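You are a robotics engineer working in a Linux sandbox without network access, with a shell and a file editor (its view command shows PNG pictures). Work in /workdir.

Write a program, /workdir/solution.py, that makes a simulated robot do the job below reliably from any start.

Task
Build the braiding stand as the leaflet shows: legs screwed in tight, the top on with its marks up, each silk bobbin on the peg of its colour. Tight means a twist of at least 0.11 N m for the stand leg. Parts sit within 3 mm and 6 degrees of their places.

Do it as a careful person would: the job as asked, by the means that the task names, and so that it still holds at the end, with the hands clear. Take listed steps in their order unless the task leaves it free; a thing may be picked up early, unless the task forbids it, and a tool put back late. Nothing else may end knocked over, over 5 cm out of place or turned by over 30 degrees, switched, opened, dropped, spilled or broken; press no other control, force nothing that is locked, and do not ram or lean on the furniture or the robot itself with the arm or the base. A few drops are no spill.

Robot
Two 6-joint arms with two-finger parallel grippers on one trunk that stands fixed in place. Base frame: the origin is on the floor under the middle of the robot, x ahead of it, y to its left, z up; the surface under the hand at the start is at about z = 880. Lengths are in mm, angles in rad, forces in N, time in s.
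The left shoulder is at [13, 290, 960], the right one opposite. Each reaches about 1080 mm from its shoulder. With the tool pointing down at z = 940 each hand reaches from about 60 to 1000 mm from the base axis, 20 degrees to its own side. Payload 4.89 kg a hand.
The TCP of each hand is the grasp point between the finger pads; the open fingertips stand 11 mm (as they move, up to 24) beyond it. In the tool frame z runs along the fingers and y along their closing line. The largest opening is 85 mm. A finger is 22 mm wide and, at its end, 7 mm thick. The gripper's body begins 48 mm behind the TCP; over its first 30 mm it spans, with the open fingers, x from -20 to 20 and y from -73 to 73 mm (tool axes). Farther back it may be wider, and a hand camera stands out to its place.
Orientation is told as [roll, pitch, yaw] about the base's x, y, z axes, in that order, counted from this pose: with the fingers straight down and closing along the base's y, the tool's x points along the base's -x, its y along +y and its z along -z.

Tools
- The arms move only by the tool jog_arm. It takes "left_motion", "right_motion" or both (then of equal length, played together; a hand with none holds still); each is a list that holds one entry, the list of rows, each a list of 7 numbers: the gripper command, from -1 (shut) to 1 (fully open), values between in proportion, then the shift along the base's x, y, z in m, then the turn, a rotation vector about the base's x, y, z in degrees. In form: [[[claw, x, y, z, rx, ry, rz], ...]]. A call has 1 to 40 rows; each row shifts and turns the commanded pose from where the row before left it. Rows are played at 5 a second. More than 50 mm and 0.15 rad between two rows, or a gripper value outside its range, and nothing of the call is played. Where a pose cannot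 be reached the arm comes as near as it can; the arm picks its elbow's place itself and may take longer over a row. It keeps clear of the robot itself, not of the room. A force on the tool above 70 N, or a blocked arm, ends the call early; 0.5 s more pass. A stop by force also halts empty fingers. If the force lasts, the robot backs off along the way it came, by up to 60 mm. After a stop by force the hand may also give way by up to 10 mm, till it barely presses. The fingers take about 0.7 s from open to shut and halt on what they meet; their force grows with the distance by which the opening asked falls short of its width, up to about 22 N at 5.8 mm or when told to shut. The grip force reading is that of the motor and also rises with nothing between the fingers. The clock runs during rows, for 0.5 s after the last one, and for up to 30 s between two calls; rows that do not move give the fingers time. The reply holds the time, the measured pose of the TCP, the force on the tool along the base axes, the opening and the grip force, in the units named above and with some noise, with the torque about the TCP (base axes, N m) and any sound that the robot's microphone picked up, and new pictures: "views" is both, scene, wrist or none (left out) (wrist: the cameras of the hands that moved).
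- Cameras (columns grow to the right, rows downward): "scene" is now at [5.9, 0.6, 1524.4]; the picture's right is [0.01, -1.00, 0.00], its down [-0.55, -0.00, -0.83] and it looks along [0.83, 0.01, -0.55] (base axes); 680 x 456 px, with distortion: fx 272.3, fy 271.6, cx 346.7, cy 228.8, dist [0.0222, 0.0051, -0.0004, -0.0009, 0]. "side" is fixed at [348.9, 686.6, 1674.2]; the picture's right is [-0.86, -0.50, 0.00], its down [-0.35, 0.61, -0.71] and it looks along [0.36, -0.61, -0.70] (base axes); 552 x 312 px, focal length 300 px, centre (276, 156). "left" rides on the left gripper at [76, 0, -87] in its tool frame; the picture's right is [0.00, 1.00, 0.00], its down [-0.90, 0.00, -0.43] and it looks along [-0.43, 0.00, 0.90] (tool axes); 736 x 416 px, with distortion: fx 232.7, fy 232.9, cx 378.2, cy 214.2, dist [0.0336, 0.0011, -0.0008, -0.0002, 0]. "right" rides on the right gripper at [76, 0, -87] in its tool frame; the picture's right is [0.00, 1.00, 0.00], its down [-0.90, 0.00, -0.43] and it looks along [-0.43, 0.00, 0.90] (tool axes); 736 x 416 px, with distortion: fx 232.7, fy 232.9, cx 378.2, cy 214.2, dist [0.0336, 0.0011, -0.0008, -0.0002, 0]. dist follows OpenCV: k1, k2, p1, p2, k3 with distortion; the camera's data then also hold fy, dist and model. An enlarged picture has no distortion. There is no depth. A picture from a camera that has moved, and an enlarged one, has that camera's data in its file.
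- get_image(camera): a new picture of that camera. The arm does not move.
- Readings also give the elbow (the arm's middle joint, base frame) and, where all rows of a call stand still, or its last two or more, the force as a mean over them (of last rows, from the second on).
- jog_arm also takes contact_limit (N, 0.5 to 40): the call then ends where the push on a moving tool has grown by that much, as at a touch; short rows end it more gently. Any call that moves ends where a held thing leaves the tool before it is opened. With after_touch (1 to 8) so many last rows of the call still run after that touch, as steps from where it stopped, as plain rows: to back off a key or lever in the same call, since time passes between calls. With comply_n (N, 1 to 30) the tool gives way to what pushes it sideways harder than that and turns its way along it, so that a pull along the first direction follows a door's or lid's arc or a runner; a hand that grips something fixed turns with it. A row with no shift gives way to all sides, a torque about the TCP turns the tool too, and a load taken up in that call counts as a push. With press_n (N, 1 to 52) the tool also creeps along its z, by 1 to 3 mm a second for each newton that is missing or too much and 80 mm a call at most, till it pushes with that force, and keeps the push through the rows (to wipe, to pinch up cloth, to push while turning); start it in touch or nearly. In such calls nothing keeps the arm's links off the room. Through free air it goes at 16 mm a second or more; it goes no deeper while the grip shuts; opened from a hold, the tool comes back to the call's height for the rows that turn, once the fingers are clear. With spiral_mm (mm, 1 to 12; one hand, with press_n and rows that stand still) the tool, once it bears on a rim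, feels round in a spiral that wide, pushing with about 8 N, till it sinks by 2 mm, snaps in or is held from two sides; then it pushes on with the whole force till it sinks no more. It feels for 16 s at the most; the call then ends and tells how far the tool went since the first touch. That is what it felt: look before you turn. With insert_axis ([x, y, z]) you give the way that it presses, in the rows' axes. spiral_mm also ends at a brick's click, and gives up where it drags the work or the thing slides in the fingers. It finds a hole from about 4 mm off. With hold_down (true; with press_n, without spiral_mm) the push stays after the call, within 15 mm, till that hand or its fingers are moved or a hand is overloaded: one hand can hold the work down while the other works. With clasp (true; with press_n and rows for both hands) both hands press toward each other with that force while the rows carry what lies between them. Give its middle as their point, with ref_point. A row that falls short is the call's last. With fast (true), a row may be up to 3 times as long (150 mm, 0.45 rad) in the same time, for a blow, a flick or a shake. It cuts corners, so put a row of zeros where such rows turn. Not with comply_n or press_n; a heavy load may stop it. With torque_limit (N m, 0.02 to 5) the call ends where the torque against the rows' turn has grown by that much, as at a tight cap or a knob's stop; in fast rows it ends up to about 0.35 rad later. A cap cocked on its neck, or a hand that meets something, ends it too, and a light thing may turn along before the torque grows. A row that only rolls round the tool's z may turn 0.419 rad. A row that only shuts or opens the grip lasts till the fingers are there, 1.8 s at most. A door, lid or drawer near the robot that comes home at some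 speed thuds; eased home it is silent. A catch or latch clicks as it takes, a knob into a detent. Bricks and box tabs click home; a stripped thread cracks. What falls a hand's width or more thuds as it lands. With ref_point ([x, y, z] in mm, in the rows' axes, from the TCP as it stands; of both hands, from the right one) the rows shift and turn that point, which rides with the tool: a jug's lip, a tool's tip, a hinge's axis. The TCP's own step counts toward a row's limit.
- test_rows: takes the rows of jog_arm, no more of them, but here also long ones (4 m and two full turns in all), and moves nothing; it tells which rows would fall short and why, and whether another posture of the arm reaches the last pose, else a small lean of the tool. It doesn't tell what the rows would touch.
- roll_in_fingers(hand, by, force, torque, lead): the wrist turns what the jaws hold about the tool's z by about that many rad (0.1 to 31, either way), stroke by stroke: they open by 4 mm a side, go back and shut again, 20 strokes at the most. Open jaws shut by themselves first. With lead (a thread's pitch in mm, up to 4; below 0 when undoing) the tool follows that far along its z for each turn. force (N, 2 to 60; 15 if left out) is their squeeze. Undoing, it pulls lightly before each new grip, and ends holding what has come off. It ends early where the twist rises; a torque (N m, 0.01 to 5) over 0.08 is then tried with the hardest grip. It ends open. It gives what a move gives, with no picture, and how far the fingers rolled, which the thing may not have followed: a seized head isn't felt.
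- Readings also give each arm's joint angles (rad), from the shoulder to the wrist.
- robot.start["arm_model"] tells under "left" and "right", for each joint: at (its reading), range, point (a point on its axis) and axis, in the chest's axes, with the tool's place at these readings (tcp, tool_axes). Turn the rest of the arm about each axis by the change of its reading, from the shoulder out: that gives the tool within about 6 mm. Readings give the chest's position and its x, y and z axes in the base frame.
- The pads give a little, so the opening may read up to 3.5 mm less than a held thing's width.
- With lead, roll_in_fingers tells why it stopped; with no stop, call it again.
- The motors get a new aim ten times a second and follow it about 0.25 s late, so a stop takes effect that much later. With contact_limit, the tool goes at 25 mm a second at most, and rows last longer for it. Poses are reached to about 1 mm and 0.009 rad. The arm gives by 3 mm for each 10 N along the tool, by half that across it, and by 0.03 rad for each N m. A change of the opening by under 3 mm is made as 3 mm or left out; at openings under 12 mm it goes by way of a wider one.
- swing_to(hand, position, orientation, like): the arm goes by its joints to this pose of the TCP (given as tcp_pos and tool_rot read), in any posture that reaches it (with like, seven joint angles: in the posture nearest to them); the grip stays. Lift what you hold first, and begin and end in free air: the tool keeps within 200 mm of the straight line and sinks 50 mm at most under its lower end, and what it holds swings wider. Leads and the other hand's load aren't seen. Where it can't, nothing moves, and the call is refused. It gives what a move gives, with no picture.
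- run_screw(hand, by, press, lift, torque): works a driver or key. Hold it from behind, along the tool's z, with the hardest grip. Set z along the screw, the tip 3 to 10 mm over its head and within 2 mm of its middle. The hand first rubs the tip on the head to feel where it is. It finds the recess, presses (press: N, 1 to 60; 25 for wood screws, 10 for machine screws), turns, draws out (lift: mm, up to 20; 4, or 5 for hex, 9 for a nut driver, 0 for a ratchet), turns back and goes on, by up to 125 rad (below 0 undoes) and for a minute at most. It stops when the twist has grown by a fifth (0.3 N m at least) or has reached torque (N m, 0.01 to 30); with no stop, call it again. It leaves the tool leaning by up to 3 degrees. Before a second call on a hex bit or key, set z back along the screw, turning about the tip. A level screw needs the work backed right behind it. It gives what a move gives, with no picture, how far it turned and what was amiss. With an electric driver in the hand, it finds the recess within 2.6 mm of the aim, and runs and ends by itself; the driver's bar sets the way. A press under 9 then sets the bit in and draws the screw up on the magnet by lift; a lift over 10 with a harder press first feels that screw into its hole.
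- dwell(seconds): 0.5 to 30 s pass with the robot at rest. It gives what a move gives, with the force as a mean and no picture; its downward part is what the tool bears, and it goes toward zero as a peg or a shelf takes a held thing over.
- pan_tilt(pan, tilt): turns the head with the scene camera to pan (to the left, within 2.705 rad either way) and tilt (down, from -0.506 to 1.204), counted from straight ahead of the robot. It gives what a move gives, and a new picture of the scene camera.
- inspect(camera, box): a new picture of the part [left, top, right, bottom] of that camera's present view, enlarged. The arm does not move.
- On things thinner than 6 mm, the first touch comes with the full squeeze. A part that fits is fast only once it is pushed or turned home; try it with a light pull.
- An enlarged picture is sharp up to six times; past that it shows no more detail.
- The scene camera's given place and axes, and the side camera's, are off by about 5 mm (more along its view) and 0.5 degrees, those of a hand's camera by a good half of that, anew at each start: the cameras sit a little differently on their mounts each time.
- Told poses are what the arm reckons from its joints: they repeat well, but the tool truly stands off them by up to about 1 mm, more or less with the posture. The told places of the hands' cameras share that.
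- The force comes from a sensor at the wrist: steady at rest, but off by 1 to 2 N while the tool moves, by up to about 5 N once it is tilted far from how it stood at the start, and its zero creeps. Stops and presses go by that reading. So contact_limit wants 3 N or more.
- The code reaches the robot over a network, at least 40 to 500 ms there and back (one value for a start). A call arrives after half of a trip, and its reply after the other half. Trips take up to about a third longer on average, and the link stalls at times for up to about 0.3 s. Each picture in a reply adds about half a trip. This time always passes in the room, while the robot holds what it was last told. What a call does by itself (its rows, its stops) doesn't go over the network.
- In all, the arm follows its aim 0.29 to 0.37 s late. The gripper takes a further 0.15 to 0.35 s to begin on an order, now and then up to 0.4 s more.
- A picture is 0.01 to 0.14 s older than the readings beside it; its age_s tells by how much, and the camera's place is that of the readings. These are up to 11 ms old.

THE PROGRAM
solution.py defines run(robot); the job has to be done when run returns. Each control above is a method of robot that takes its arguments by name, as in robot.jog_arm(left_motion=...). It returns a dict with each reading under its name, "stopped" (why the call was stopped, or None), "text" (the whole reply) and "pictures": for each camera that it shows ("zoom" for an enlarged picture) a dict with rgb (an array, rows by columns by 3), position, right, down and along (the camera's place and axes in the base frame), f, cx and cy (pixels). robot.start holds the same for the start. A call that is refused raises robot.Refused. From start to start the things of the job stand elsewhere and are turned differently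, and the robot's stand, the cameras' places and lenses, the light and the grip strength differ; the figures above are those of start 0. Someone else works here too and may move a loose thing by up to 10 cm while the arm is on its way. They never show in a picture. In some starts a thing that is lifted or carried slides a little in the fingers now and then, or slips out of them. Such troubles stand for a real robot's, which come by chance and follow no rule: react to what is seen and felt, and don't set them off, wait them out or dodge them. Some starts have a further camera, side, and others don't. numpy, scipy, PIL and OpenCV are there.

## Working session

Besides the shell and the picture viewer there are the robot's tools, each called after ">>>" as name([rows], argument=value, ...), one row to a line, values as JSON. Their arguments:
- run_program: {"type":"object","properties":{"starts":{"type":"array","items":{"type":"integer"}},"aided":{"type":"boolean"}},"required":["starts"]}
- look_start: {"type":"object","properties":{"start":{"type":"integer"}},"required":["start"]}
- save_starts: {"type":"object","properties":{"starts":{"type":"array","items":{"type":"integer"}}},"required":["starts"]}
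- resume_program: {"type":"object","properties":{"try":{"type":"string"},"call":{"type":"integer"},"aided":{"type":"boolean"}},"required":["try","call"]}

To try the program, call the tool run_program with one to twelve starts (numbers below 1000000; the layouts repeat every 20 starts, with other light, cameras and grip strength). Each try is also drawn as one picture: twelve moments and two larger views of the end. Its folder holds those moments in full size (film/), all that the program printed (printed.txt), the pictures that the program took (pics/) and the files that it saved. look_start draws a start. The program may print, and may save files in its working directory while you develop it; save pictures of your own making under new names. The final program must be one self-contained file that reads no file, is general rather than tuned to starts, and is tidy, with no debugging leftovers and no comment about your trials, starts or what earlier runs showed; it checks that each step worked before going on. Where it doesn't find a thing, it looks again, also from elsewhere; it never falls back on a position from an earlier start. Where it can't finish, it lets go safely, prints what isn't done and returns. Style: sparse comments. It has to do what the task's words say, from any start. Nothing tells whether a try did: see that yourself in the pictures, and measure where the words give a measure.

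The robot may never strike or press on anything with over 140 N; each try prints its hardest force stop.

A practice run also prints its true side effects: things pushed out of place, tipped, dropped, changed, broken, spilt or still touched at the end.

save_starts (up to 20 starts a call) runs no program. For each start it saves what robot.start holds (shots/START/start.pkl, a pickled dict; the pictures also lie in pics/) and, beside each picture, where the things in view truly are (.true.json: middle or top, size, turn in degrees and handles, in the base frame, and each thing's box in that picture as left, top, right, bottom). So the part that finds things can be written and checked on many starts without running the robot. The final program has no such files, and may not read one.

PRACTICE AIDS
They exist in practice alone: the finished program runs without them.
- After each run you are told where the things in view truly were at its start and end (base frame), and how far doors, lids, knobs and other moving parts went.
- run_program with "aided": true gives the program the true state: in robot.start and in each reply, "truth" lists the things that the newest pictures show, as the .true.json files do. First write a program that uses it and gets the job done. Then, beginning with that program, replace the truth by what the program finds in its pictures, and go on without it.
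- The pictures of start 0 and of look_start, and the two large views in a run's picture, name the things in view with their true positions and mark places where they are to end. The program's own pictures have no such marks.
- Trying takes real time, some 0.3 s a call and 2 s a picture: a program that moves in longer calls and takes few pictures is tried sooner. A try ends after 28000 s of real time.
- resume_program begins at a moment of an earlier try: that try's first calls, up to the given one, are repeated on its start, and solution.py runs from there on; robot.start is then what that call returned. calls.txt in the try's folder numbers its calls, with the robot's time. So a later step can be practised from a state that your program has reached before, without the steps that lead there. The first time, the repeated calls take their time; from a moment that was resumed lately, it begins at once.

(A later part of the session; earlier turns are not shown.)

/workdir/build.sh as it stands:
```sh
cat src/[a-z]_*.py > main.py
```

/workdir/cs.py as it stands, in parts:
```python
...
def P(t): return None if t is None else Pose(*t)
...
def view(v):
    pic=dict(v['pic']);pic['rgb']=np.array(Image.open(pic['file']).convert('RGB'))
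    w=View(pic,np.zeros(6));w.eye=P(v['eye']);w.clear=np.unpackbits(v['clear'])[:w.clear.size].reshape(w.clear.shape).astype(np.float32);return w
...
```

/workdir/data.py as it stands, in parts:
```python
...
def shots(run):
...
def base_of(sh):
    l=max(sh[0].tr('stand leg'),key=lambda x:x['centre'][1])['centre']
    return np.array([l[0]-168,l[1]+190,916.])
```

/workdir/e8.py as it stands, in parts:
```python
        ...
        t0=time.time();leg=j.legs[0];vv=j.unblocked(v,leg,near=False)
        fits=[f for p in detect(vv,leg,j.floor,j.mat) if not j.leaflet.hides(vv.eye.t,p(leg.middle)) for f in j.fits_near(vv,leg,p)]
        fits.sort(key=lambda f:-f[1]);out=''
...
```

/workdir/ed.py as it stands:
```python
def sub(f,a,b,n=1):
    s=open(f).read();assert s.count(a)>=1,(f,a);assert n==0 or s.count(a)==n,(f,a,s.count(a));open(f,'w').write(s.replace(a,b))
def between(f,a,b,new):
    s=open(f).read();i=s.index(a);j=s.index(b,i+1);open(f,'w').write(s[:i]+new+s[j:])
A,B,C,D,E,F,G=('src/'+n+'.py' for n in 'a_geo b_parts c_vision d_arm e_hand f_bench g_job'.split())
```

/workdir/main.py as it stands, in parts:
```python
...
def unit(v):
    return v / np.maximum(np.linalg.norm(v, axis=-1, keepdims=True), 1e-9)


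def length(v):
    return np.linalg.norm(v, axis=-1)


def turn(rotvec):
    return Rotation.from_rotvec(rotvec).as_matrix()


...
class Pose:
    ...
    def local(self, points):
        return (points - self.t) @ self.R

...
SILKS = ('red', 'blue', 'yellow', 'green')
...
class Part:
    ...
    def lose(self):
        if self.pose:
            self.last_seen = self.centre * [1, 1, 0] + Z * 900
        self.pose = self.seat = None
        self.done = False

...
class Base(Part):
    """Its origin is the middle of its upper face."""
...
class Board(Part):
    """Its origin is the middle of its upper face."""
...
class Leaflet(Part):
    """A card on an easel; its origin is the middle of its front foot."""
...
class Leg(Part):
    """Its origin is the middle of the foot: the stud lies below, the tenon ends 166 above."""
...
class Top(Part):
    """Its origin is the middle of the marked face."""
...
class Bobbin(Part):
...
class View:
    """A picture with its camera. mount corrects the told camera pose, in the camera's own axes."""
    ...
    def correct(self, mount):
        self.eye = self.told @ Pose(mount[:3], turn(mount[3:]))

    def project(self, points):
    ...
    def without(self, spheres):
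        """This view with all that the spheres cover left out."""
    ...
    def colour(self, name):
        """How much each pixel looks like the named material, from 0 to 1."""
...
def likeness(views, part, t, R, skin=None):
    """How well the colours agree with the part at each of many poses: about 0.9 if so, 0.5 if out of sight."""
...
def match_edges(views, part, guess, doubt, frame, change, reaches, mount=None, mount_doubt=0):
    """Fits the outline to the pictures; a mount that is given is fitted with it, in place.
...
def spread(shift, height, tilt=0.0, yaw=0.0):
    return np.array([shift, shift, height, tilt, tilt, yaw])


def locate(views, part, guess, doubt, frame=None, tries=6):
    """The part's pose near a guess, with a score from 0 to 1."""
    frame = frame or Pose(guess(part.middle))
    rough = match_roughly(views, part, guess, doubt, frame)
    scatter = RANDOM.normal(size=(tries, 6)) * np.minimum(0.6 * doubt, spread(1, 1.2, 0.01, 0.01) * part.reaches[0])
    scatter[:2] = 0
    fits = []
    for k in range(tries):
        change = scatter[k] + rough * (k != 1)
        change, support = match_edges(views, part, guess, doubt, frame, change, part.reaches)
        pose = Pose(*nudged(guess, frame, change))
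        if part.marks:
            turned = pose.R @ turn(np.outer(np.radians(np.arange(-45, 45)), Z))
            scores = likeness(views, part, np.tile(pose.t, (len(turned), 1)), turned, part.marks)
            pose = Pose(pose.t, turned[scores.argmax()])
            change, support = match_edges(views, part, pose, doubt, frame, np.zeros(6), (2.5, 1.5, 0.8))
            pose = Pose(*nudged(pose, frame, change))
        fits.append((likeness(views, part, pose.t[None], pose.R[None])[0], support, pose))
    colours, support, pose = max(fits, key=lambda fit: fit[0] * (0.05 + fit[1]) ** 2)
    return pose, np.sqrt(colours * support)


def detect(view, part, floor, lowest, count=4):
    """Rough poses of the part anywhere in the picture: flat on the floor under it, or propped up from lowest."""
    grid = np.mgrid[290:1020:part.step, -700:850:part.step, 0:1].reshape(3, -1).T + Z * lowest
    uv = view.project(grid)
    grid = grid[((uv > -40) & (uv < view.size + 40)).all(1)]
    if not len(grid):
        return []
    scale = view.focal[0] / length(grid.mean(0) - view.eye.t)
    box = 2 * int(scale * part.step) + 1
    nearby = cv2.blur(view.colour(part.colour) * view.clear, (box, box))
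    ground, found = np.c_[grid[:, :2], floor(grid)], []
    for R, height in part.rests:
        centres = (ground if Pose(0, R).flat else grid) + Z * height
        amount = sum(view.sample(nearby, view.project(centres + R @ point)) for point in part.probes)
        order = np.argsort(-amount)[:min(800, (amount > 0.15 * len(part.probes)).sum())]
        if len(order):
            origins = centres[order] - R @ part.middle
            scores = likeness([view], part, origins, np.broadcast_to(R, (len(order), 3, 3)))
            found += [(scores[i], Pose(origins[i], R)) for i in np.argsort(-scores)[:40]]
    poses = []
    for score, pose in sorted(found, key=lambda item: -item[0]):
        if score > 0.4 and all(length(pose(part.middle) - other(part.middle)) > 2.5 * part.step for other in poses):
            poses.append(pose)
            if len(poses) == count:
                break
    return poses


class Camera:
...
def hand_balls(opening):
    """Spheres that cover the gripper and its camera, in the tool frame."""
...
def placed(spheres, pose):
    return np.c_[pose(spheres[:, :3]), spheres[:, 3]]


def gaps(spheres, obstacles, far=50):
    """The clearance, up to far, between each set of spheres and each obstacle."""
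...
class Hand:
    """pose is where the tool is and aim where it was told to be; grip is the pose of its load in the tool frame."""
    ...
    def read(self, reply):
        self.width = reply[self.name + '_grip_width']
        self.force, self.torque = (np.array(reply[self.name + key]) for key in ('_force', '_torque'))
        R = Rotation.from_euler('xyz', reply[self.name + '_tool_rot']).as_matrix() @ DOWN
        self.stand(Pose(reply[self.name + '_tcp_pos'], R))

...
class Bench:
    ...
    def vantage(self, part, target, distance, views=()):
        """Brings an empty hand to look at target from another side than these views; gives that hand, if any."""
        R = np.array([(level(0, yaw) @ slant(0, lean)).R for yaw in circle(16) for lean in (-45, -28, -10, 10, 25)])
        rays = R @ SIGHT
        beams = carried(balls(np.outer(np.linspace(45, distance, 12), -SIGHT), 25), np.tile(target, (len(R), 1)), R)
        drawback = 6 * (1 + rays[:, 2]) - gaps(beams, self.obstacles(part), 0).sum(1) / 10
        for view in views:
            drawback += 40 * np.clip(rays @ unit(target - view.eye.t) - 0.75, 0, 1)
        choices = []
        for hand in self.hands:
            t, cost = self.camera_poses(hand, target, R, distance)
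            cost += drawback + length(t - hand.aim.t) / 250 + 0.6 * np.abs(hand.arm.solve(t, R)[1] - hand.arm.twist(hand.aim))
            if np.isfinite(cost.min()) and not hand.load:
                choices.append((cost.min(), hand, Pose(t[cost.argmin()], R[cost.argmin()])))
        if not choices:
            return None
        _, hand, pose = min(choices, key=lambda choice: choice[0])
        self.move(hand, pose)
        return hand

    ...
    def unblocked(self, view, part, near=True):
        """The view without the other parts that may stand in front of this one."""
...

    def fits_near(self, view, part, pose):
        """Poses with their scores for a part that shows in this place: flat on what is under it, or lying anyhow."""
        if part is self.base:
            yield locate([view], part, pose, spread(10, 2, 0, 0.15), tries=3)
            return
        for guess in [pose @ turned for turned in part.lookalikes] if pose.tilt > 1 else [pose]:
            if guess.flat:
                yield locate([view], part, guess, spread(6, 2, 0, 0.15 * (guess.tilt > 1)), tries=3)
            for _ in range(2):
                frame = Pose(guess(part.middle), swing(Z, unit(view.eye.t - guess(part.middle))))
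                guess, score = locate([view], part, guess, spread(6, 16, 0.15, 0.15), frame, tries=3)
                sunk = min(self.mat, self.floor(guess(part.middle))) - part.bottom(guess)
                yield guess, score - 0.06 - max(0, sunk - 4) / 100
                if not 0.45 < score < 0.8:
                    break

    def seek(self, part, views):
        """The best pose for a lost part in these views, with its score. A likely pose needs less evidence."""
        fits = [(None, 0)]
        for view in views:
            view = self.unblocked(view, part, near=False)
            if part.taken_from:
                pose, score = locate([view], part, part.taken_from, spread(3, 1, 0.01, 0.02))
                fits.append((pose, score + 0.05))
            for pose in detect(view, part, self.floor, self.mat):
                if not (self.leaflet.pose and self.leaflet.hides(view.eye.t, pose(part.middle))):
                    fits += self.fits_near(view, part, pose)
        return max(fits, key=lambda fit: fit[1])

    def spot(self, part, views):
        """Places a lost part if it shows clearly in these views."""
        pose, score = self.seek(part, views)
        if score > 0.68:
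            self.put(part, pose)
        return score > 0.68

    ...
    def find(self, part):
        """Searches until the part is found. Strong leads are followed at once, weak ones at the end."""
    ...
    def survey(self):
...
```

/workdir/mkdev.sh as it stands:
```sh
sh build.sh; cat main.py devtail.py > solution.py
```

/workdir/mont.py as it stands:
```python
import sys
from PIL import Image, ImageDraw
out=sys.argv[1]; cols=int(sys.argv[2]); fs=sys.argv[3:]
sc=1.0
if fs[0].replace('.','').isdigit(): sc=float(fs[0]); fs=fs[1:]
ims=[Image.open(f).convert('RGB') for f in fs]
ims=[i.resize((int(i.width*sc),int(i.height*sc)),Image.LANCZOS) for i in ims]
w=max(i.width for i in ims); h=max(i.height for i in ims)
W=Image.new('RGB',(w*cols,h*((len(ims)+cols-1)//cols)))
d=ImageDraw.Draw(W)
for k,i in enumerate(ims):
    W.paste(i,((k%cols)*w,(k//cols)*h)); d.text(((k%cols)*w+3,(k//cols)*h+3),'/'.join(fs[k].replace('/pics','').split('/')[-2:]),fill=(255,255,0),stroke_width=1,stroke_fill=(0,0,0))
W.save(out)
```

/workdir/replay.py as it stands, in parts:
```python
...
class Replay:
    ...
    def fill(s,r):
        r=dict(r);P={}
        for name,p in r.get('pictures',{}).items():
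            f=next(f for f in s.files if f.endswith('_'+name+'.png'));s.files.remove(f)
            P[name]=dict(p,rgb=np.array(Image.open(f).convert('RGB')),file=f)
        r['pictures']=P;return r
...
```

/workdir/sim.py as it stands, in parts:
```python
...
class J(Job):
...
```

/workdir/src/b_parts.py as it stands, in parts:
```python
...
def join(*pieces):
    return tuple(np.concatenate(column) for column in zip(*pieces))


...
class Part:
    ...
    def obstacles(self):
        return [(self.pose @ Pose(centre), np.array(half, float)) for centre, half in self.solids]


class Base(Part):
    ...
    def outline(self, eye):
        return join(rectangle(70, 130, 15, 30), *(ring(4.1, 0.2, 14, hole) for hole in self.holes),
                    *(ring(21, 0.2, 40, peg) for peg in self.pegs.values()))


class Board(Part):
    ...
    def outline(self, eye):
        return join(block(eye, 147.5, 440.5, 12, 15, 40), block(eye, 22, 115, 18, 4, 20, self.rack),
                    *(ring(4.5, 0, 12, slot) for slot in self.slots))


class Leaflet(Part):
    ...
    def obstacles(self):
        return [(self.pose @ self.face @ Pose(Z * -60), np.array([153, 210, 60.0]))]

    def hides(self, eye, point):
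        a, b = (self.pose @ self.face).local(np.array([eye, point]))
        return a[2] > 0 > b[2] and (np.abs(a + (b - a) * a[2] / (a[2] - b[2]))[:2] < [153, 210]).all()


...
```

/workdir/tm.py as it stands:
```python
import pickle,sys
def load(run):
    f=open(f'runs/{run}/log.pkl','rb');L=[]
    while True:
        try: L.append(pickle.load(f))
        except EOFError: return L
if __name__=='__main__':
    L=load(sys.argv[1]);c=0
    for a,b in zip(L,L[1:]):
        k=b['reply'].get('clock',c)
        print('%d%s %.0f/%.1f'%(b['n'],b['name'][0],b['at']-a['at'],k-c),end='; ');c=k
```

```bash
cd /workdir && cat e6.py; cat > e10.py <<'E'
# tilted top in 011_start9
from replay import *
from main import *
import time
np.set_printoptions(precision=1,suppress=True,linewidth=200)
r=Replay('011_start9');P={}
for l in r.L[1:]:
    x=r.fill(l['reply'])
    if x['pictures']: P[l['n']]=list(x['pictures'].values())[0]
class Bn(Job):
    def __init__(s,B):
        s.hands=[];s.base,s.board,s.leaflet,s.top=Base(),Board(),Leaflet(),Top();s.legs=[Leg() for _ in range(4)];s.bobbins=[Bobbin(k) for k in SILKS];s.loose=[*s.legs,s.top,*s.bobbins]
        s.base.pose=Pose(B);s.board.pose=Pose(B+[68,0,-24]);s.leaflet.pose=Pose(B+[232,-143,-36])
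        for l,h in zip(s.legs,Base.holes): l.pose=Pose(B+h)
        for b,t in zip(s.bobbins,[[665,-78,912],[650,-231,912],[659,91,912],[720,219,912]]): b.pose=Pose(t)
j=Bn(np.array([551.5,65,916]))
for n in (161,163,164,165,166,167,175,177,179):
    t0=time.time();p,s=j.seek(j.top,[View(P[n],np.zeros(6))]);print(n,'%.2f'%s,p and (p(Top.middle)-[706,222,934],round(np.degrees(p.tilt))),'%.1fs'%(time.time()-t0))
E
python3 e10.py
```

```text
# survey regression: map_out on the scene pictures of older runs
from cs import *
import data,time
class J(Job):
    def __init__(s):
        s.hands=[];s.base,s.board,s.leaflet,s.top=Base(),Board(),Leaflet(),Top();s.legs=[Leg() for _ in range(4)];s.bobbins=[Bobbin(k) for k in SILKS];s.loose=[*s.legs,s.top,*s.bobbins]
def go(run,whole,tiles,truth):
    t0=time.time();j=J();c=dict(truth=truth)
    l=max([t for t in truth if t['name']=='stand leg'],key=lambda x:x['centre'][1])['centre'];B=np.array([l[0]-168,l[1]+190,916.])
    ok=j.seek(j.base,whole);j.refit(j.base,tiles,spread(5,2,0,.05));j.map_out(tiles,whole);j.map_out(tiles,whole);d=j.base.pose.t-B
    f=lambda v:str(np.round(v).astype(int)).replace(' ',',').replace(',,',',').replace('[,','[')
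    print(run,'base',f(d),'board',f(j.board.pose.t-B-d-[68,0,-24]),'%.1f'%np.degrees(j.board.pose.yaw),'rack',f(j.legs[0].pose.t-B-d-[168,-190,-6]),'leaflet',f(j.leaflet.pose.t-B-d-[232,-143,-36]),*[f(err(c,p,p.pose)-d)+'%d'%np.degrees(p.pose.tilt) if p.pose else 'LOST' for p in (j.top,*j.bobbins)],'%.0fs'%(time.time()-t0),flush=True)
if __name__=='__main__':
  k=int(sys.argv[1])
  for run in data.RUNS[k::2]:
    sh=data.shots(run);go(run,[View(sh[0].pic,np.zeros(6))],[View(s.pic,np.zeros(6)) for s in sh[1:4]],sh[0].truth)
  for run in ['010_start0','010_start2','010_start5','010_start12'][k::2]:
    C=cases(run);a=next(c for c in C if c['kind']=='seek' and c['name']=='base');b=next(c for c in C if c['caller']=='survey' and c['kind']=='refit')
    go(run,[view(v) for v in a['views']],[view(v) for v in b['views']],a['truth'])
161 0.42 (array([-7.7,  3.6, -1. ]), 28) 1.2s
163 0.35 (array([-223. , -263.2,   36.5]), 44) 1.1s
164 0.35 (array([-141.9, -270.3,   20.7]), 50) 0.8s
165 0.78 (array([ 0.5, -9.6,  4.3]), 28) 1.2s
166 0.34 (array([-181.7, -129.5,  -13.1]), 18) 0.9s
167 0.78 (array([ 1. , -9.3,  3.9]), 28) 0.8s
175 0.53 (array([-16.2,   0.9,  24.6]), 15) 1.2s
177 0.76 (array([-1.8, -0. ,  2.8]), 27) 1.4s
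179 0.77 (array([-1.6, -0.9,  2.2]), 27) 1.2s
```

```bash
cd /workdir && cat >> e10.py <<'E'
fs=[]
for n in (161,164,175):
    v=j.unblocked(View(P[n],np.zeros(6)),j.top,near=False)
    print(n,[(p(Top.middle).round(),round(np.degrees(p.tilt)),likeness([v],j.top,p.t[None],p.R[None]).round(2)) for p in detect(v,j.top,j.floor,j.mat)])
    im=np.array(P[n]['rgb']).astype(float);im[...,1]=np.maximum(im[...,1],v.colour('dark')*200);im*=(.4+.6*v.clear[...,None])
    Image.fromarray(im.astype('uint8')).save(f'/tmp/{n}.png');fs.append(f'/tmp/{n}.png')
os.system('python3 mont.py v/a.png 2 '+' '.join(fs))
E
python3 e10.py | tail -3
```

```text
161 [(array([700., 230., 954.]), 50, array([0.9])), (array([ 850., -180.,  926.]), 22, array([0.8])), (array([700., 220., 926.]), 22, array([0.8])), (array([ 830., -160.,  926.]), 22, array([0.8]))]
164 [(array([560., -50., 954.]), 50, array([0.8])), (array([530.,  90., 954.]), 50, array([0.8])), (array([ 900., -140.,  926.]), 22, array([0.8])), (array([500.,  90., 954.]), 50, array([0.8]))]
175 [(array([700., 230., 926.]), 22, array([0.8])), (array([700., 230., 954.]), 50, array([0.8])), (array([ 850., -150.,  926.]), 22, array([0.8])), (array([ 820., -100.,  954.]), 50, array([0.8]))]
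```

View /workdir/v/a.png

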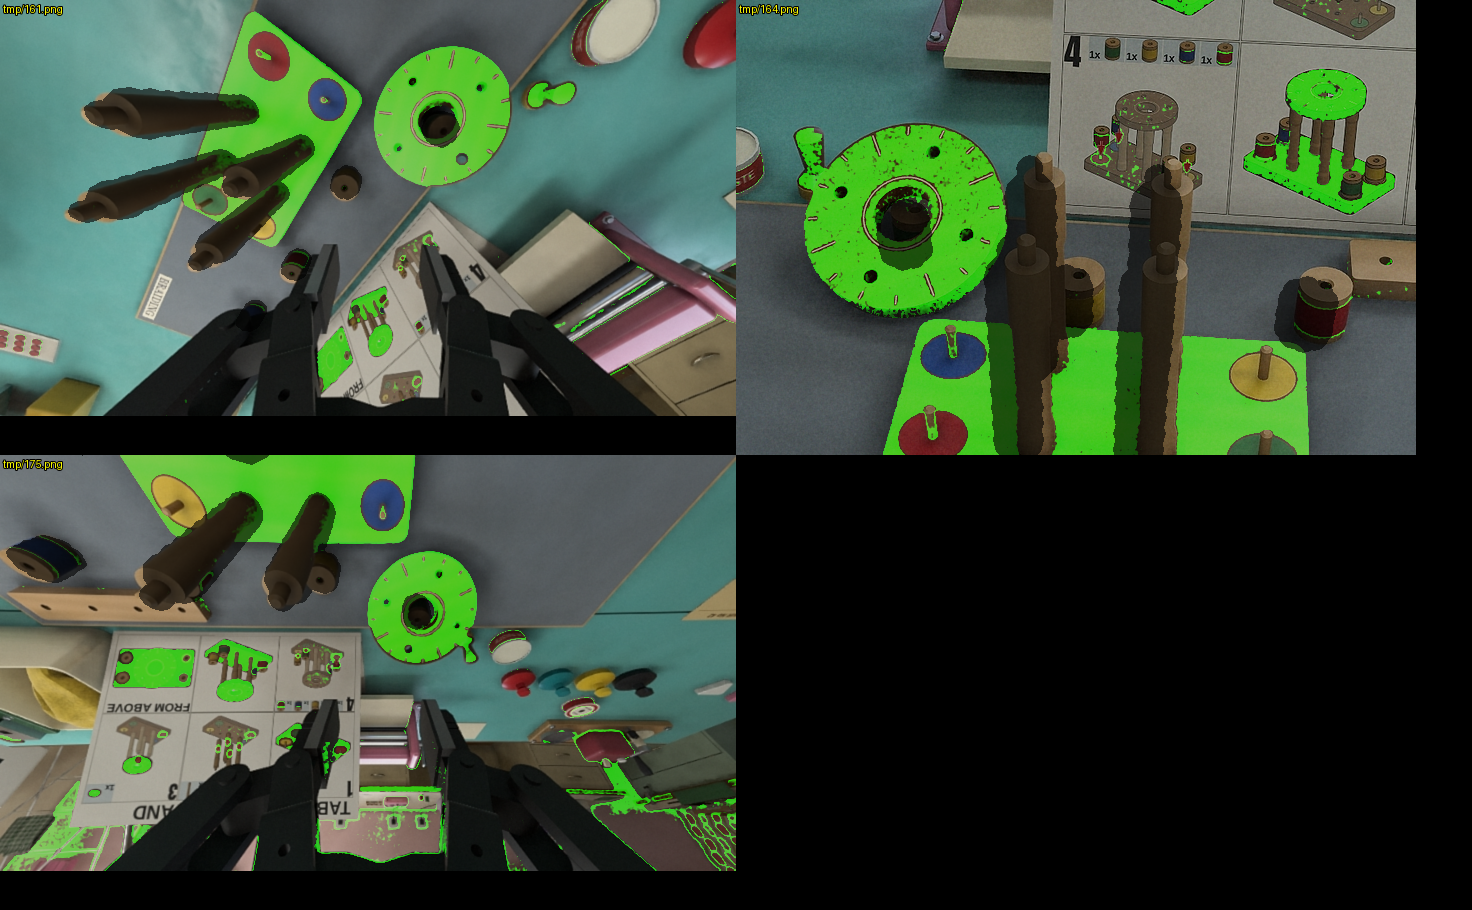

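```bash
cd /workdir && python3 - <<'E'
from ed import *
sub(C,'''def detect(view, part, floor, lowest, count=4):
    """Rough poses of the part anywhere in the picture: flat on the floor under it, or propped up from lowest."""''','''def detect(view, part, floor, lowest, plausible, count=4):
    """Rough poses of the part anywhere in the picture: flat on the floor under it, or propped up from lowest."""''')
sub(C,"""            scores = likeness([view], part, origins, np.broadcast_to(R, (len(order), 3, 3)))
            found += [(scores[i], Pose(origins[i], R)) for i in np.argsort(-scores)[:40]]
    poses = []
    for score, pose in sorted(found, key=lambda item: -item[0]):
        if score > 0.4 and all(length(pose(part.middle) - other(part.middle)) > 2.5 * part.step for other in poses):
            poses.append(pose)
            if len(poses) == count:
                break
    return poses
""","""            scores = likeness([view], part, origins, np.broadcast_to(R, (len(order), 3, 3)))
            found += [(scores[i], Pose(origins[i], R)) for i in np.argsort(-scores)[:40] if scores[i] > 0.4]
    poses = []
    for score, pose in sorted(found, key=lambda item: -item[0]):
        distinct = all(length(pose(part.middle) - other(part.middle)) > 2.5 * part.step for other in poses)
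        if distinct and plausible(pose):
            poses.append(pose)
            if len(poses) == count:
                break
    return poses
""")
sub(F,"""            for pose in detect(view, part, self.floor, self.mat):
                if not (self.leaflet.pose and self.leaflet.hides(view.eye.t, pose(part.middle))):
                    fits += self.fits_near(view, part, pose)
""","""            for pose in detect(view, part, self.floor, self.mat, lambda pose: self.plausible(part, pose, view)):
                fits += self.fits_near(view, part, pose)
""")
sub(F,"""    def fits_near(""","""    def plausible(self, part, pose, view):
        \"\"\"Whether the part could be there: not behind the leaflet, and not deep in anything that is fixed.\"\"\"
        if part is self.base or not self.leaflet.pose:
            return True
        fixed = [solid for other in (self.base, *self.legs) if other is self.base or other.done for solid in other.obstacles()]
        return not self.leaflet.hides(view.eye.t, pose(part.middle)) and gaps(placed(part.balls, pose)[None], fixed).min() > -15

    def fits_near(""")
sub('e10.py',"detect(v,j.top,j.floor,j.mat)","detect(v,j.top,j.floor,j.mat,lambda p:j.plausible(j.top,p,v))")
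sub('e10.py',"l.pose=Pose(B+h)","l.pose=Pose(B+h);l.done=True")
sub('e10.py',"""    im=np.array(P[n]['rgb']).astype(float);im[...,1]=np.maximum(im[...,1],v.colour('dark')*200);im*=(.4+.6*v.clear[...,None])
""","""    im=np.array(P[n]['rgb']).astype(float)
    F=[f for p in detect(v,j.top,j.floor,j.mat,lambda p:j.plausible(j.top,p,v)) for f in j.fits_near(v,j.top,p)];print([('%.2f'%s,p(Top.middle).round(),round(np.degrees(p.tilt))) for p,s in F])
    p=max(F,key=lambda f:f[1])[0];print([likeness([v],j.top,p.t[None],p.R[None],[k]) for k in Top.skin])
    for u,w in v.project(p(j.top.outline(p.local(v.eye.t))[0])).round().astype(int): im[w,u]=[0,255,0]
""")
sub('e8.py',"detect(vv,leg,j.floor,j.mat) if not j.leaflet.hides(vv.eye.t,p(leg.middle))","detect(vv,leg,j.floor,j.mat,lambda p:j.plausible(leg,p,vv))")
E
sh build.sh; python3 e10.py
```

```text
161 0.46 (array([  87.8, -329.8,   12.9]), 51) 1.4s
163 0.79 (array([ 0.5, -9.7,  4.3]), 28) 0.9s
164 0.79 (array([ 0.7, -9.6,  4.2]), 28) 1.0s
165 0.78 (array([ 0.5, -9.6,  4.3]), 28) 0.8s
166 0.49 (array([-7.6, -4.9, -1.3]), 19) 1.1s
167 0.78 (array([ 1. , -9.3,  3.8]), 28) 1.0s
175 0.75 (array([-1.7, -0.7,  2.6]), 27) 1.5s
177 0.76 (array([-1.8, -0.1,  2.8]), 27) 0.9s
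179 0.76 (array([-1.6, -0.9,  2.2]), 27) 1.3s
161 [(array([700., 230., 954.]), 50, array([0.9])), (array([700., 220., 926.]), 22, array([0.8])), (array([ 790., -100.,  954.]), 50, array([0.8])), (array([760., -30., 954.]), 50, array([0.8]))]
[('0.20', array([701., 231., 916.]), 37), ('0.15', array([703., 232., 907.]), 34), ('0.35', array([700., 222., 915.]), 23), ('0.35', array([701., 222., 914.]), 21), ('0.35', array([764., -81., 945.]), 63), ('0.33', array([764., -80., 945.]), 64), ('0.27', array([765., -30., 941.]), 57), ('0.44', array([763., -10., 965.]), 57)]
[array([0.5]), array([0.9]), array([0.9])]
164 [(array([750., 230., 926.]), 22, array([0.8])), (array([700., 220., 954.]), 50, array([0.8])), (array([500.,  90., 954.]), 50, array([0.8])), (array([640., 150., 926.]), 22, array([0.8]))]
[('0.31', array([736., 229., 927.]), 29), ('0.35', array([712., 219., 942.]), 34), ('0.33', array([502.,  91., 951.]), 48), ('0.27', array([630., 161., 930.]), 36)]
[array([0.8]), array([0.4]), array([0.8])]
175 [(array([700., 230., 926.]), 22, array([0.8])), (array([700., 230., 954.]), 50, array([0.8])), (array([ 820., -100.,  954.]), 50, array([0.8])), (array([ 780., -220.,  926.]), 22, array([0.8]))]
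[('0.48', array([691., 225., 944.]), 15), ('0.53', array([692., 222., 955.]), 15), ('0.38', array([709., 232., 942.]), 50), ('0.35', array([712., 232., 940.]), 50), ('0.44', array([ 817., -121.,  941.]), 28), ('0.46', array([ 832., -137.,  944.]), 16), ('0.42', array([ 776., -228.,  917.]), 22), ('0.42', array([ 770., -222.,  923.]), 22)]
[array([0.8]), array([0.5]), array([1.])]
```

View /workdir/v/a.png

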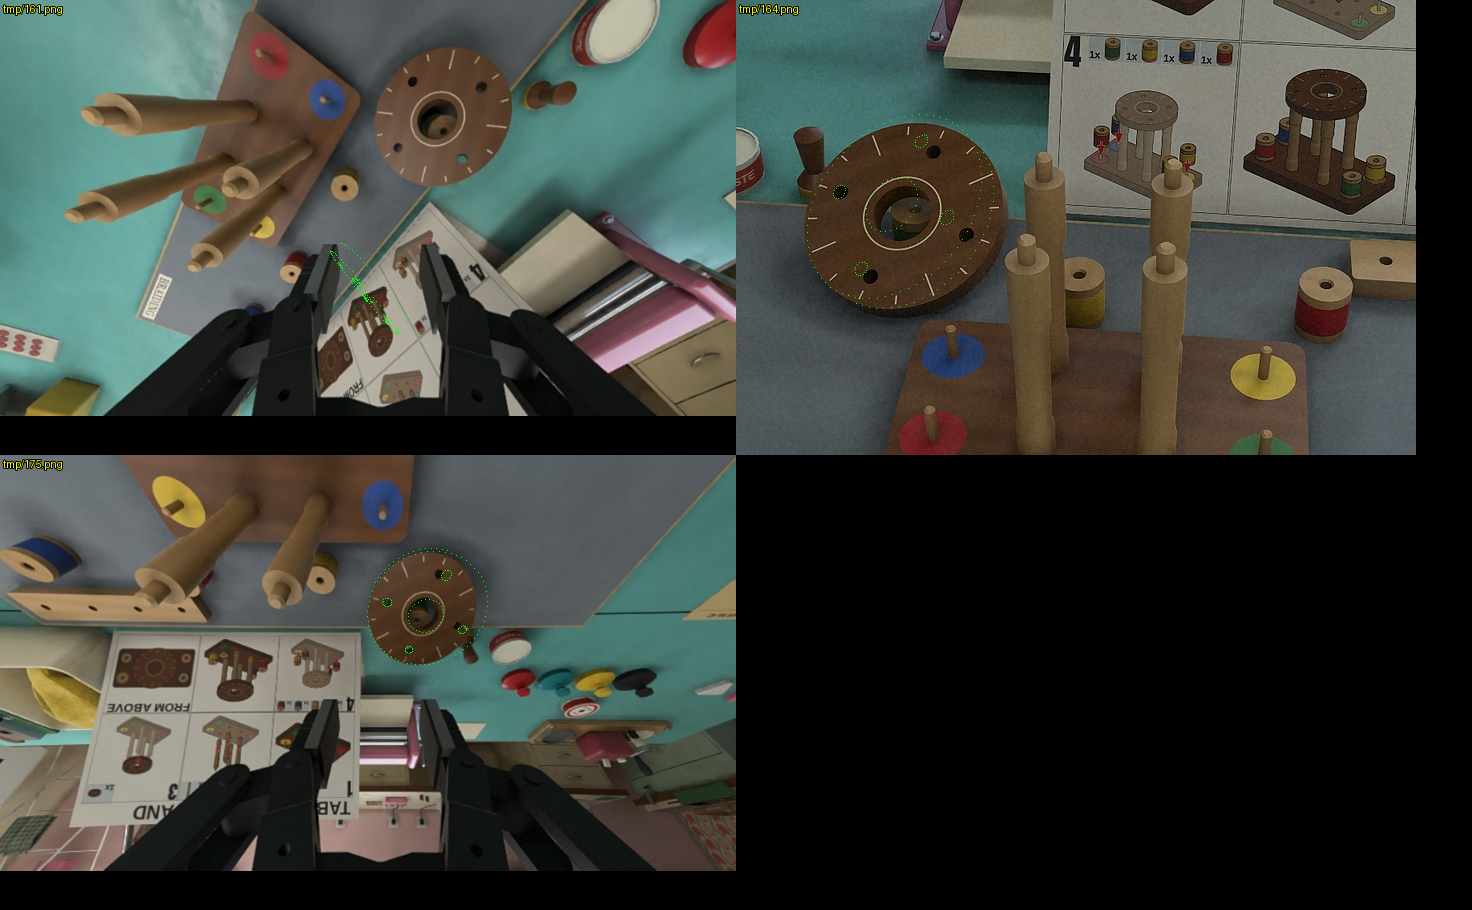

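```bash
cd /workdir && python3 - <<'E'
from ed import *
sub(C,'''def locate(views, part, guess, doubt, frame=None, tries=6):''','''def locate(views, part, guess, doubt, frame=None, tries=6, coarse=()):''')
sub(C,"match_edges(views, part, guess, doubt, frame, change, part.reaches)","match_edges(views, part, guess, doubt, frame, change, coarse * (k % 2 == 0) + part.reaches)")
sub(F,"locate([view], part, guess, spread(6, 16, 0.15, 0.15), frame, tries=3)","locate([view], part, guess, spread(6, 16, TILT, TILT), frame, 3, COARSE)")
sub(F,"if not 0.45 < score < 0.8:","if not LOW < score < 0.8:")
open(F,'a').write("TILT,COARSE,LOW=0.15,(),0.45\n")
s=open('e10.py').read();open('e11.py','w').write(s[:s.index('for n in (161,163')]+'''
import main as M,data,pickle
mounts=pickle.load(open('mounts2.pkl','rb'))
top=[(j,j.top,j.unblocked(View(P[n],np.zeros(6)),j.top,near=False),[([706,222,934],27)]) for n in (161,163,164,165,167,175,177,179)]
legs=[]
for run,ks in ((9,(0,1,2,3)),(10,(0,1,2)),(11,(0,)),(13,(0,3)),(15,(0,)),(16,(0,2,3))):
    run='009_start%d'%run;sh=data.shots(run);B=data.base_of(sh)
    for k in ks:
        s=sh[k-4];j=Bn(B);T=s.tr('stand leg');odd=[t for t in T if abs(t['centre'][2]-988)>3];ok=[t for t in T if abs(t['centre'][2]-988)<=3]
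        for l in j.legs: l.lose()
        for l,t in zip(j.legs[1:],ok): l.pose=Pose(np.array(t['centre'])-Z*78)
        for b,t in zip(j.bobbins,s.tr('silk bobbin')): b.pose=Pose(t['centre'])
        v=View(s.pic,mounts[run,s.cam][0] if (run,s.cam) in mounts else np.zeros(6))
        if s.cam=='scene':
            vs=[View(x.pic,np.zeros(6)) for x in sh[-2:]];m=np.zeros(6)
            p,_=locate(vs,j.base,j.base.pose,spread(10,6,0,0.03));m[:3]=(B-p.t)@v.eye.R
            for x in vs: x.correct(m)
            match_edges(vs,j.base,j.base.pose,spread(.3,.3),j.base.pose,np.zeros(6),(4,2.5,1.5,1),m,spread(4,6,.01,.01));v.correct(m)
        else: v=v.without(placed(hand_balls(s.width),Pose(s.tcp,s.R)))
        legs.append((j,j.legs[0],j.unblocked(v,j.legs[0],near=False),[(t['centre'],t['tilt']) for t in odd]))
S=[top,legs][int(sys.argv[1])];C=[detect(v,p,j.floor,j.mat,lambda q:j.plausible(p,q,v)) for j,p,v,T in S]
for M.TILT,M.COARSE,M.LOW in eval(sys.argv[2]):
    out=[];t0=time.time()
    for (j,p,v,T),c in zip(S,C):
        for rep in range(2):
            q,s=max([f for g in c for f in j.fits_near(v,p,g)],key=lambda f:f[1]);e=min(length(q(p.middle)-t) for t,_ in T)
            out.append((s,e<14,e<28))
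    o=np.array(out);print(M.TILT,M.COARSE,M.LOW,'exact %d near %d strong&near %d strong&wrong %d of %d'%(o[:,1].sum(),o[:,2].sum(),((o[:,0]>.68)*o[:,2]).sum(),((o[:,0]>.68)*(1-o[:,2])).sum(),len(o)),'%.0fs'%(time.time()-t0),flush=True)
''')
E
sh build.sh; V="[(.15,(),.45),(.15,(12,7),.3),(.3,(),.3),(.3,(12,7),.3),(.4,(16,10,6),.3),(.25,(8,),.3)]"; python3 e11.py 0 "$V" > /tmp/a.txt & python3 e11.py 1 "$V" > /tmp/b.txt; wait; cat /tmp/a.txt /tmp/b.txt
```

```text
0.15 () 0.45 exact 13 near 14 strong&near 11 strong&wrong 0 of 16 12s
0.15 (12, 7) 0.3 exact 16 near 16 strong&near 15 strong&wrong 0 of 16 18s
0.3 () 0.3 exact 16 near 16 strong&near 16 strong&wrong 0 of 16 15s
0.3 (12, 7) 0.3 exact 16 near 16 strong&near 16 strong&wrong 0 of 16 16s
0.4 (16, 10, 6) 0.3 exact 15 near 15 strong&near 15 strong&wrong 0 of 16 17s
0.25 (8,) 0.3 exact 16 near 16 strong&near 16 strong&wrong 0 of 16 17s
0.15 () 0.45 exact 19 near 23 strong&near 21 strong&wrong 4 of 28 45s
0.15 (12, 7) 0.3 exact 19 near 23 strong&near 21 strong&wrong 2 of 28 49s
0.3 () 0.3 exact 19 near 22 strong&near 21 strong&wrong 2 of 28 44s
0.3 (12, 7) 0.3 exact 17 near 22 strong&near 22 strong&wrong 2 of 28 51s
0.4 (16, 10, 6) 0.3 exact 19 near 22 strong&near 22 strong&wrong 2 of 28 56s
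0.25 (8,) 0.3 exact 18 near 23 strong&near 22 strong&wrong 1 of 28 49s
```

```bash
cd /workdir && python3 - <<'E'
from ed import *
sub(C,", tries=6, coarse=()):",", tries=6):")
sub(C,"coarse * (k % 2 == 0) + part.reaches","part.reaches")
sub(F,"spread(6, 16, TILT, TILT), frame, 3, COARSE)","spread(6, 16, 0.28, 0.28), frame, tries=3)")
sub(F,"if not LOW < score < 0.8:","if not 0.3 < score < 0.8:")
sub(F,"TILT,COARSE,LOW=0.15,(),0.45\n","")
sub('e6.py',"j.seek(j.base,whole)","j.spot(j.base,whole)")
E
sh mkdev.sh; python3 e6.py 0 > /tmp/a.txt & python3 e6.py 1 > /tmp/b.txt; wait; cat /tmp/a.txt /tmp/b.txt
cat > sim3.py <<'E'
# smoke test of find/confirm/vantage with a constant picture
import sim,main as M
from sim import *
import importlib
real=importlib.util.module_from_spec(importlib.util.spec_from_file_location('m2','main.py'));real.__spec__.loader.exec_module(real)
class F2(Fake):
    def pic(s,cam):
        p=dict(s.start['pictures'][cam])
        if cam!='scene':
            h=s.j.hands[cam=='right'];e=h.pose@h.eye;p.update(position=e.t,right=e.R[:,0],down=e.R[:,1],along=e.R[:,2])
        s.log.append(cam[0]+(str(np.round(s.j.hands[cam=='right'].pose.t).astype(int)) if cam!='scene' else ''));return p
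    def get_image(s,camera): return dict(pictures={camera:s.pic(camera)})
    def inspect(s,camera,box): return dict(pictures={'zoom':s.pic(camera)})
Hand.look=real.Hand.look
for n,k in ((3,0),(7,4),(12,6)):
    r=F2(n);r.log=[];j=J(r);r.j=j;j.n=n;j.rng=np.random.default_rng(0);j.shift=lambda B:np.zeros(3);j.survey();p=j.loose[k];p.pose=p.pose+[-100,50,0];p.lose();t0=time.time()
    old=j.seek;j.seek=lambda part,v:(Pose(j.base.pose.t+[120,-100,-12],turn(Y*1.5)),.6) if len(r.log)%5==0 else (None,0)
    try: j.find(p)
    except Trouble as e: print(e)
    print(*r.log,r.rows,time.time()-t0)
E
python3 sim3.py
```

```text
007_start2 base [5,0,-1] board [0,-1,0] 0.4 rack [1,0,0] leaflet [-1,0,1] [1,1,-2]0 [-1,0,2]0 [0,0,1]0 [-1,0,1]0 [-1,0,1]89 18s
007_start14 base [15,5,-2] board [2,0,0] 0.5 rack [3,1,0] leaflet [2,9,0] [-1,1,-1]0 [2,1,0]0 [2,2,1]0 [0,1,1]0 [0,2,1]0 19s
009_start4 base [9,0,6] board [1,2,0] -0.4 rack [-1,2,0] leaflet [18,12,1] [0,-1,2]0 [0,-1,0]0 [-1,0,0]0 [-1,-1,2]0 [1,-1,0]0 20s
009_start10 base [6,-4,-5] board [0,-1,0] 0.2 rack [1,-1,0] leaflet [-1,0,0] [2,1,-2]0 [0,0,1]0 [-1,0,1]0 [-1,0,1]0 [0,0,0]0 20s
009_start12 base [4,2,0] board [1,1,0] -0.4 rack [0,1,0] leaflet [6,0,0] [1,0,2]0 [0,-1,0]0 [-1,0,0]0 [-2,0,0]0 [0,0,0]0 18s
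009_start15 base [11,0,0] board [1,0,0] -0.3 rack [0,-1,0] leaflet [7,0,0] [1,0,1]0 [-1,0,0]0 [1,-1,0]0 [-1,0,1]0 [1,0,0]0 20s
009_start19 base [0,2,4] board [0,4,0] 0.4 rack [2,5,0] leaflet [0,1,0] [-1,1,-1]0 [0,1,0]89 [1,0,1]0 [0,0,1]0 [-1,0,1]0 17s
010_start0 base [7,-4,-5] board [-1,0,0] 0.1 rack [-1,0,0] leaflet [2,1,0] [2,1,-2]0 [-1,0,0]0 [-1,0,0]0 [-2,0,0]0 [-1,0,0]0 13s
010_start5 base [4,0,0] board [0,0,0] -0.1 rack [0,0,0] leaflet [6,1,0] [1,0,0]0 [0,0,0]0 [-1,0,0]0 [-1,0,1]0 [0,0,1]0 14s
007_start5 base [4,-1,0] board [0,0,0] -0.1 rack [0,0,0] leaflet [6,1,0] [1,0,0]0 [-1,0,1]0 [-2,0,1]0 [-2,0,1]0 [-1,0,1]0 20s
009_start0 base [7,-4,-3] board [-1,0,0] 0.0 rack [-1,0,0] leaflet [-3,0,0] [2,1,-2]0 [-1,0,0]0 [-1,0,1]0 [-2,0,0]0 [0,0,0]0 20s
009_start9 base [0,-11,,5] board [2,-5,0] 1.0 rack [5,-4,0] leaflet [11,2,0] [0,1,-4]0 [0,0,3]0 [2,-1,3]0 [-1,0,1]0 [-1,1,0]0 20s
009_start11 base [-2,8,6] board [-1,3,0] -0.6 rack [-3,2,0] leaflet [-5,0,0] [1,0,2]0 [-1,0,-1]0 [-2,0,-1]0 [-3,0,0]0 [-1,0,0]0 19s
009_start13 base [2,6,9] board [1,1,0] -0.2 rack [1,0,0] leaflet [8,2,0] [-1,0,2]0 [0,0,-1]0 [0,0,0]0 [0,0,1]0 [0,0,1]0 20s
009_start16 base [5,9,3] board [1,0,0] 0.6 rack [4,1,0] leaflet [10,4,0] [-3,1,0]0 [3,1,0]0 [2,0,0]0 [0,2,1]0 [0,3,1]89 19s
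010_start2 base [4,0,-2] board [0,-1,0] 0.4 rack [1,0,0] leaflet [-1,1,1] [1,1,-3]0 [-1,0,1]0 [-1,0,2]0 [0,0,1]0 [-1,0,1]90 17s
010_start12 base [3,2,0] board [1,2,0] -0.4 rack [-1,2,0] leaflet [6,0,0] [1,0,2]0 [-1,0,0]0 [-2,0,1]0 [-2,0,0]0 [0,0,0]0 13s
the leg is nowhere to be seen
s s s s s s s s s s s r[ 610  -98 1148] r[ 696 -137 1153] r[ 406 -137 1153] r[ 618   90 1129] r[ 393   66 1153] r[ 696 -407 1153] r[ 406 -407 1153] l[ 723  378 1160] l[ 494  317 1153] l[ 717  640 1160] l[ 507  607 1153] r[ 695  -12 1071] r[ 751  -86 1074] r[ 695  -12 1071] r[ 751  -86 1074] r[ 751  -86 1074] r[ 662  -72 1052] r[ 754  -34 1082] r[ 771  -82 1074] 221 5.931814193725586
the top is nowhere to be seen
s s s s s s s s s s s l[ 615  361 1142] l[ 494  317 1154] l[ 717  370 1160] l[ 511  631 1154] l[ 715  631 1160] l[ 474   34 1154] l[ 723  108 1160] r[ 473 -124 1153] r[ 722 -198 1160] r[ 536 -364 1130] r[ 716 -460 1160] r[ 713   17 1076] l[ 714   13 1076] l[ 671  -28 1065] l[ 734   63 1068] l[ 671  -28 1065] l[ 665   35 1068] l[ 715   15 1076] l[ 734   63 1068] 207 5.05472207069397
the blue bobbin is nowhere to be seen
s s s s s s s s s s s r[ 619  -91 1148] r[ 697 -137 1153] r[ 619   90 1129] r[ 394 -157 1153] r[ 389   90 1153] r[ 654 -365 1129] r[ 426 -394 1153] l[ 723  378 1160] l[ 494  317 1154] l[ 717  640 1160] l[ 507  607 1154] r[ 672  -83 1076] r[ 672  -87 1076] r[ 672  -87 1076] r[ 672  -83 1076] r[ 670  -84 1076] r[ 653  -37 1068] r[ 696 -141 1065] r[ 620  -85 1068] 251 3.224747657775879
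```

```bash
cd /workdir && python3 - <<'E'
from ed import *
sub(F,"drawback += 40 * np.clip(rays @ unit(target - view.eye.t) - 0.75, 0, 1)","drawback += 30 * np.clip(0.65 - length(rays - unit(target - view.eye.t)), 0, 1)")
E
sh mkdev.sh; python3 sim3.py | cut -c200-; python3 -c "import solution"
```

```text
0] l[ 507  607 1153] r[ 753  -33 1082] l[ 733   12 1075] l[ 733   12 1075] l[ 691  -36 1071] l[ 704  -54 1075] r[ 751  -86 1074] r[ 695  -12 1071] r[ 751  -86 1074] 280 5.512537717819214

0] r[ 716 -460 1160] r[ 713   17 1076] l[ 714   13 1076] l[ 671  -28 1065] l[ 734   63 1068] l[ 671  -28 1065] l[ 665   35 1068] l[ 715   15 1076] l[ 734   63 1068] 207 4.701619863510132

0] l[ 507  607 1154] r[ 672  -83 1076] r[ 672  -87 1076] r[ 672  -87 1076] r[ 672  -83 1076] r[ 671  -83 1076] r[ 673  -87 1076] r[ 696 -141 1065] r[ 620  -85 1068] 236 2.9750847816467285
```

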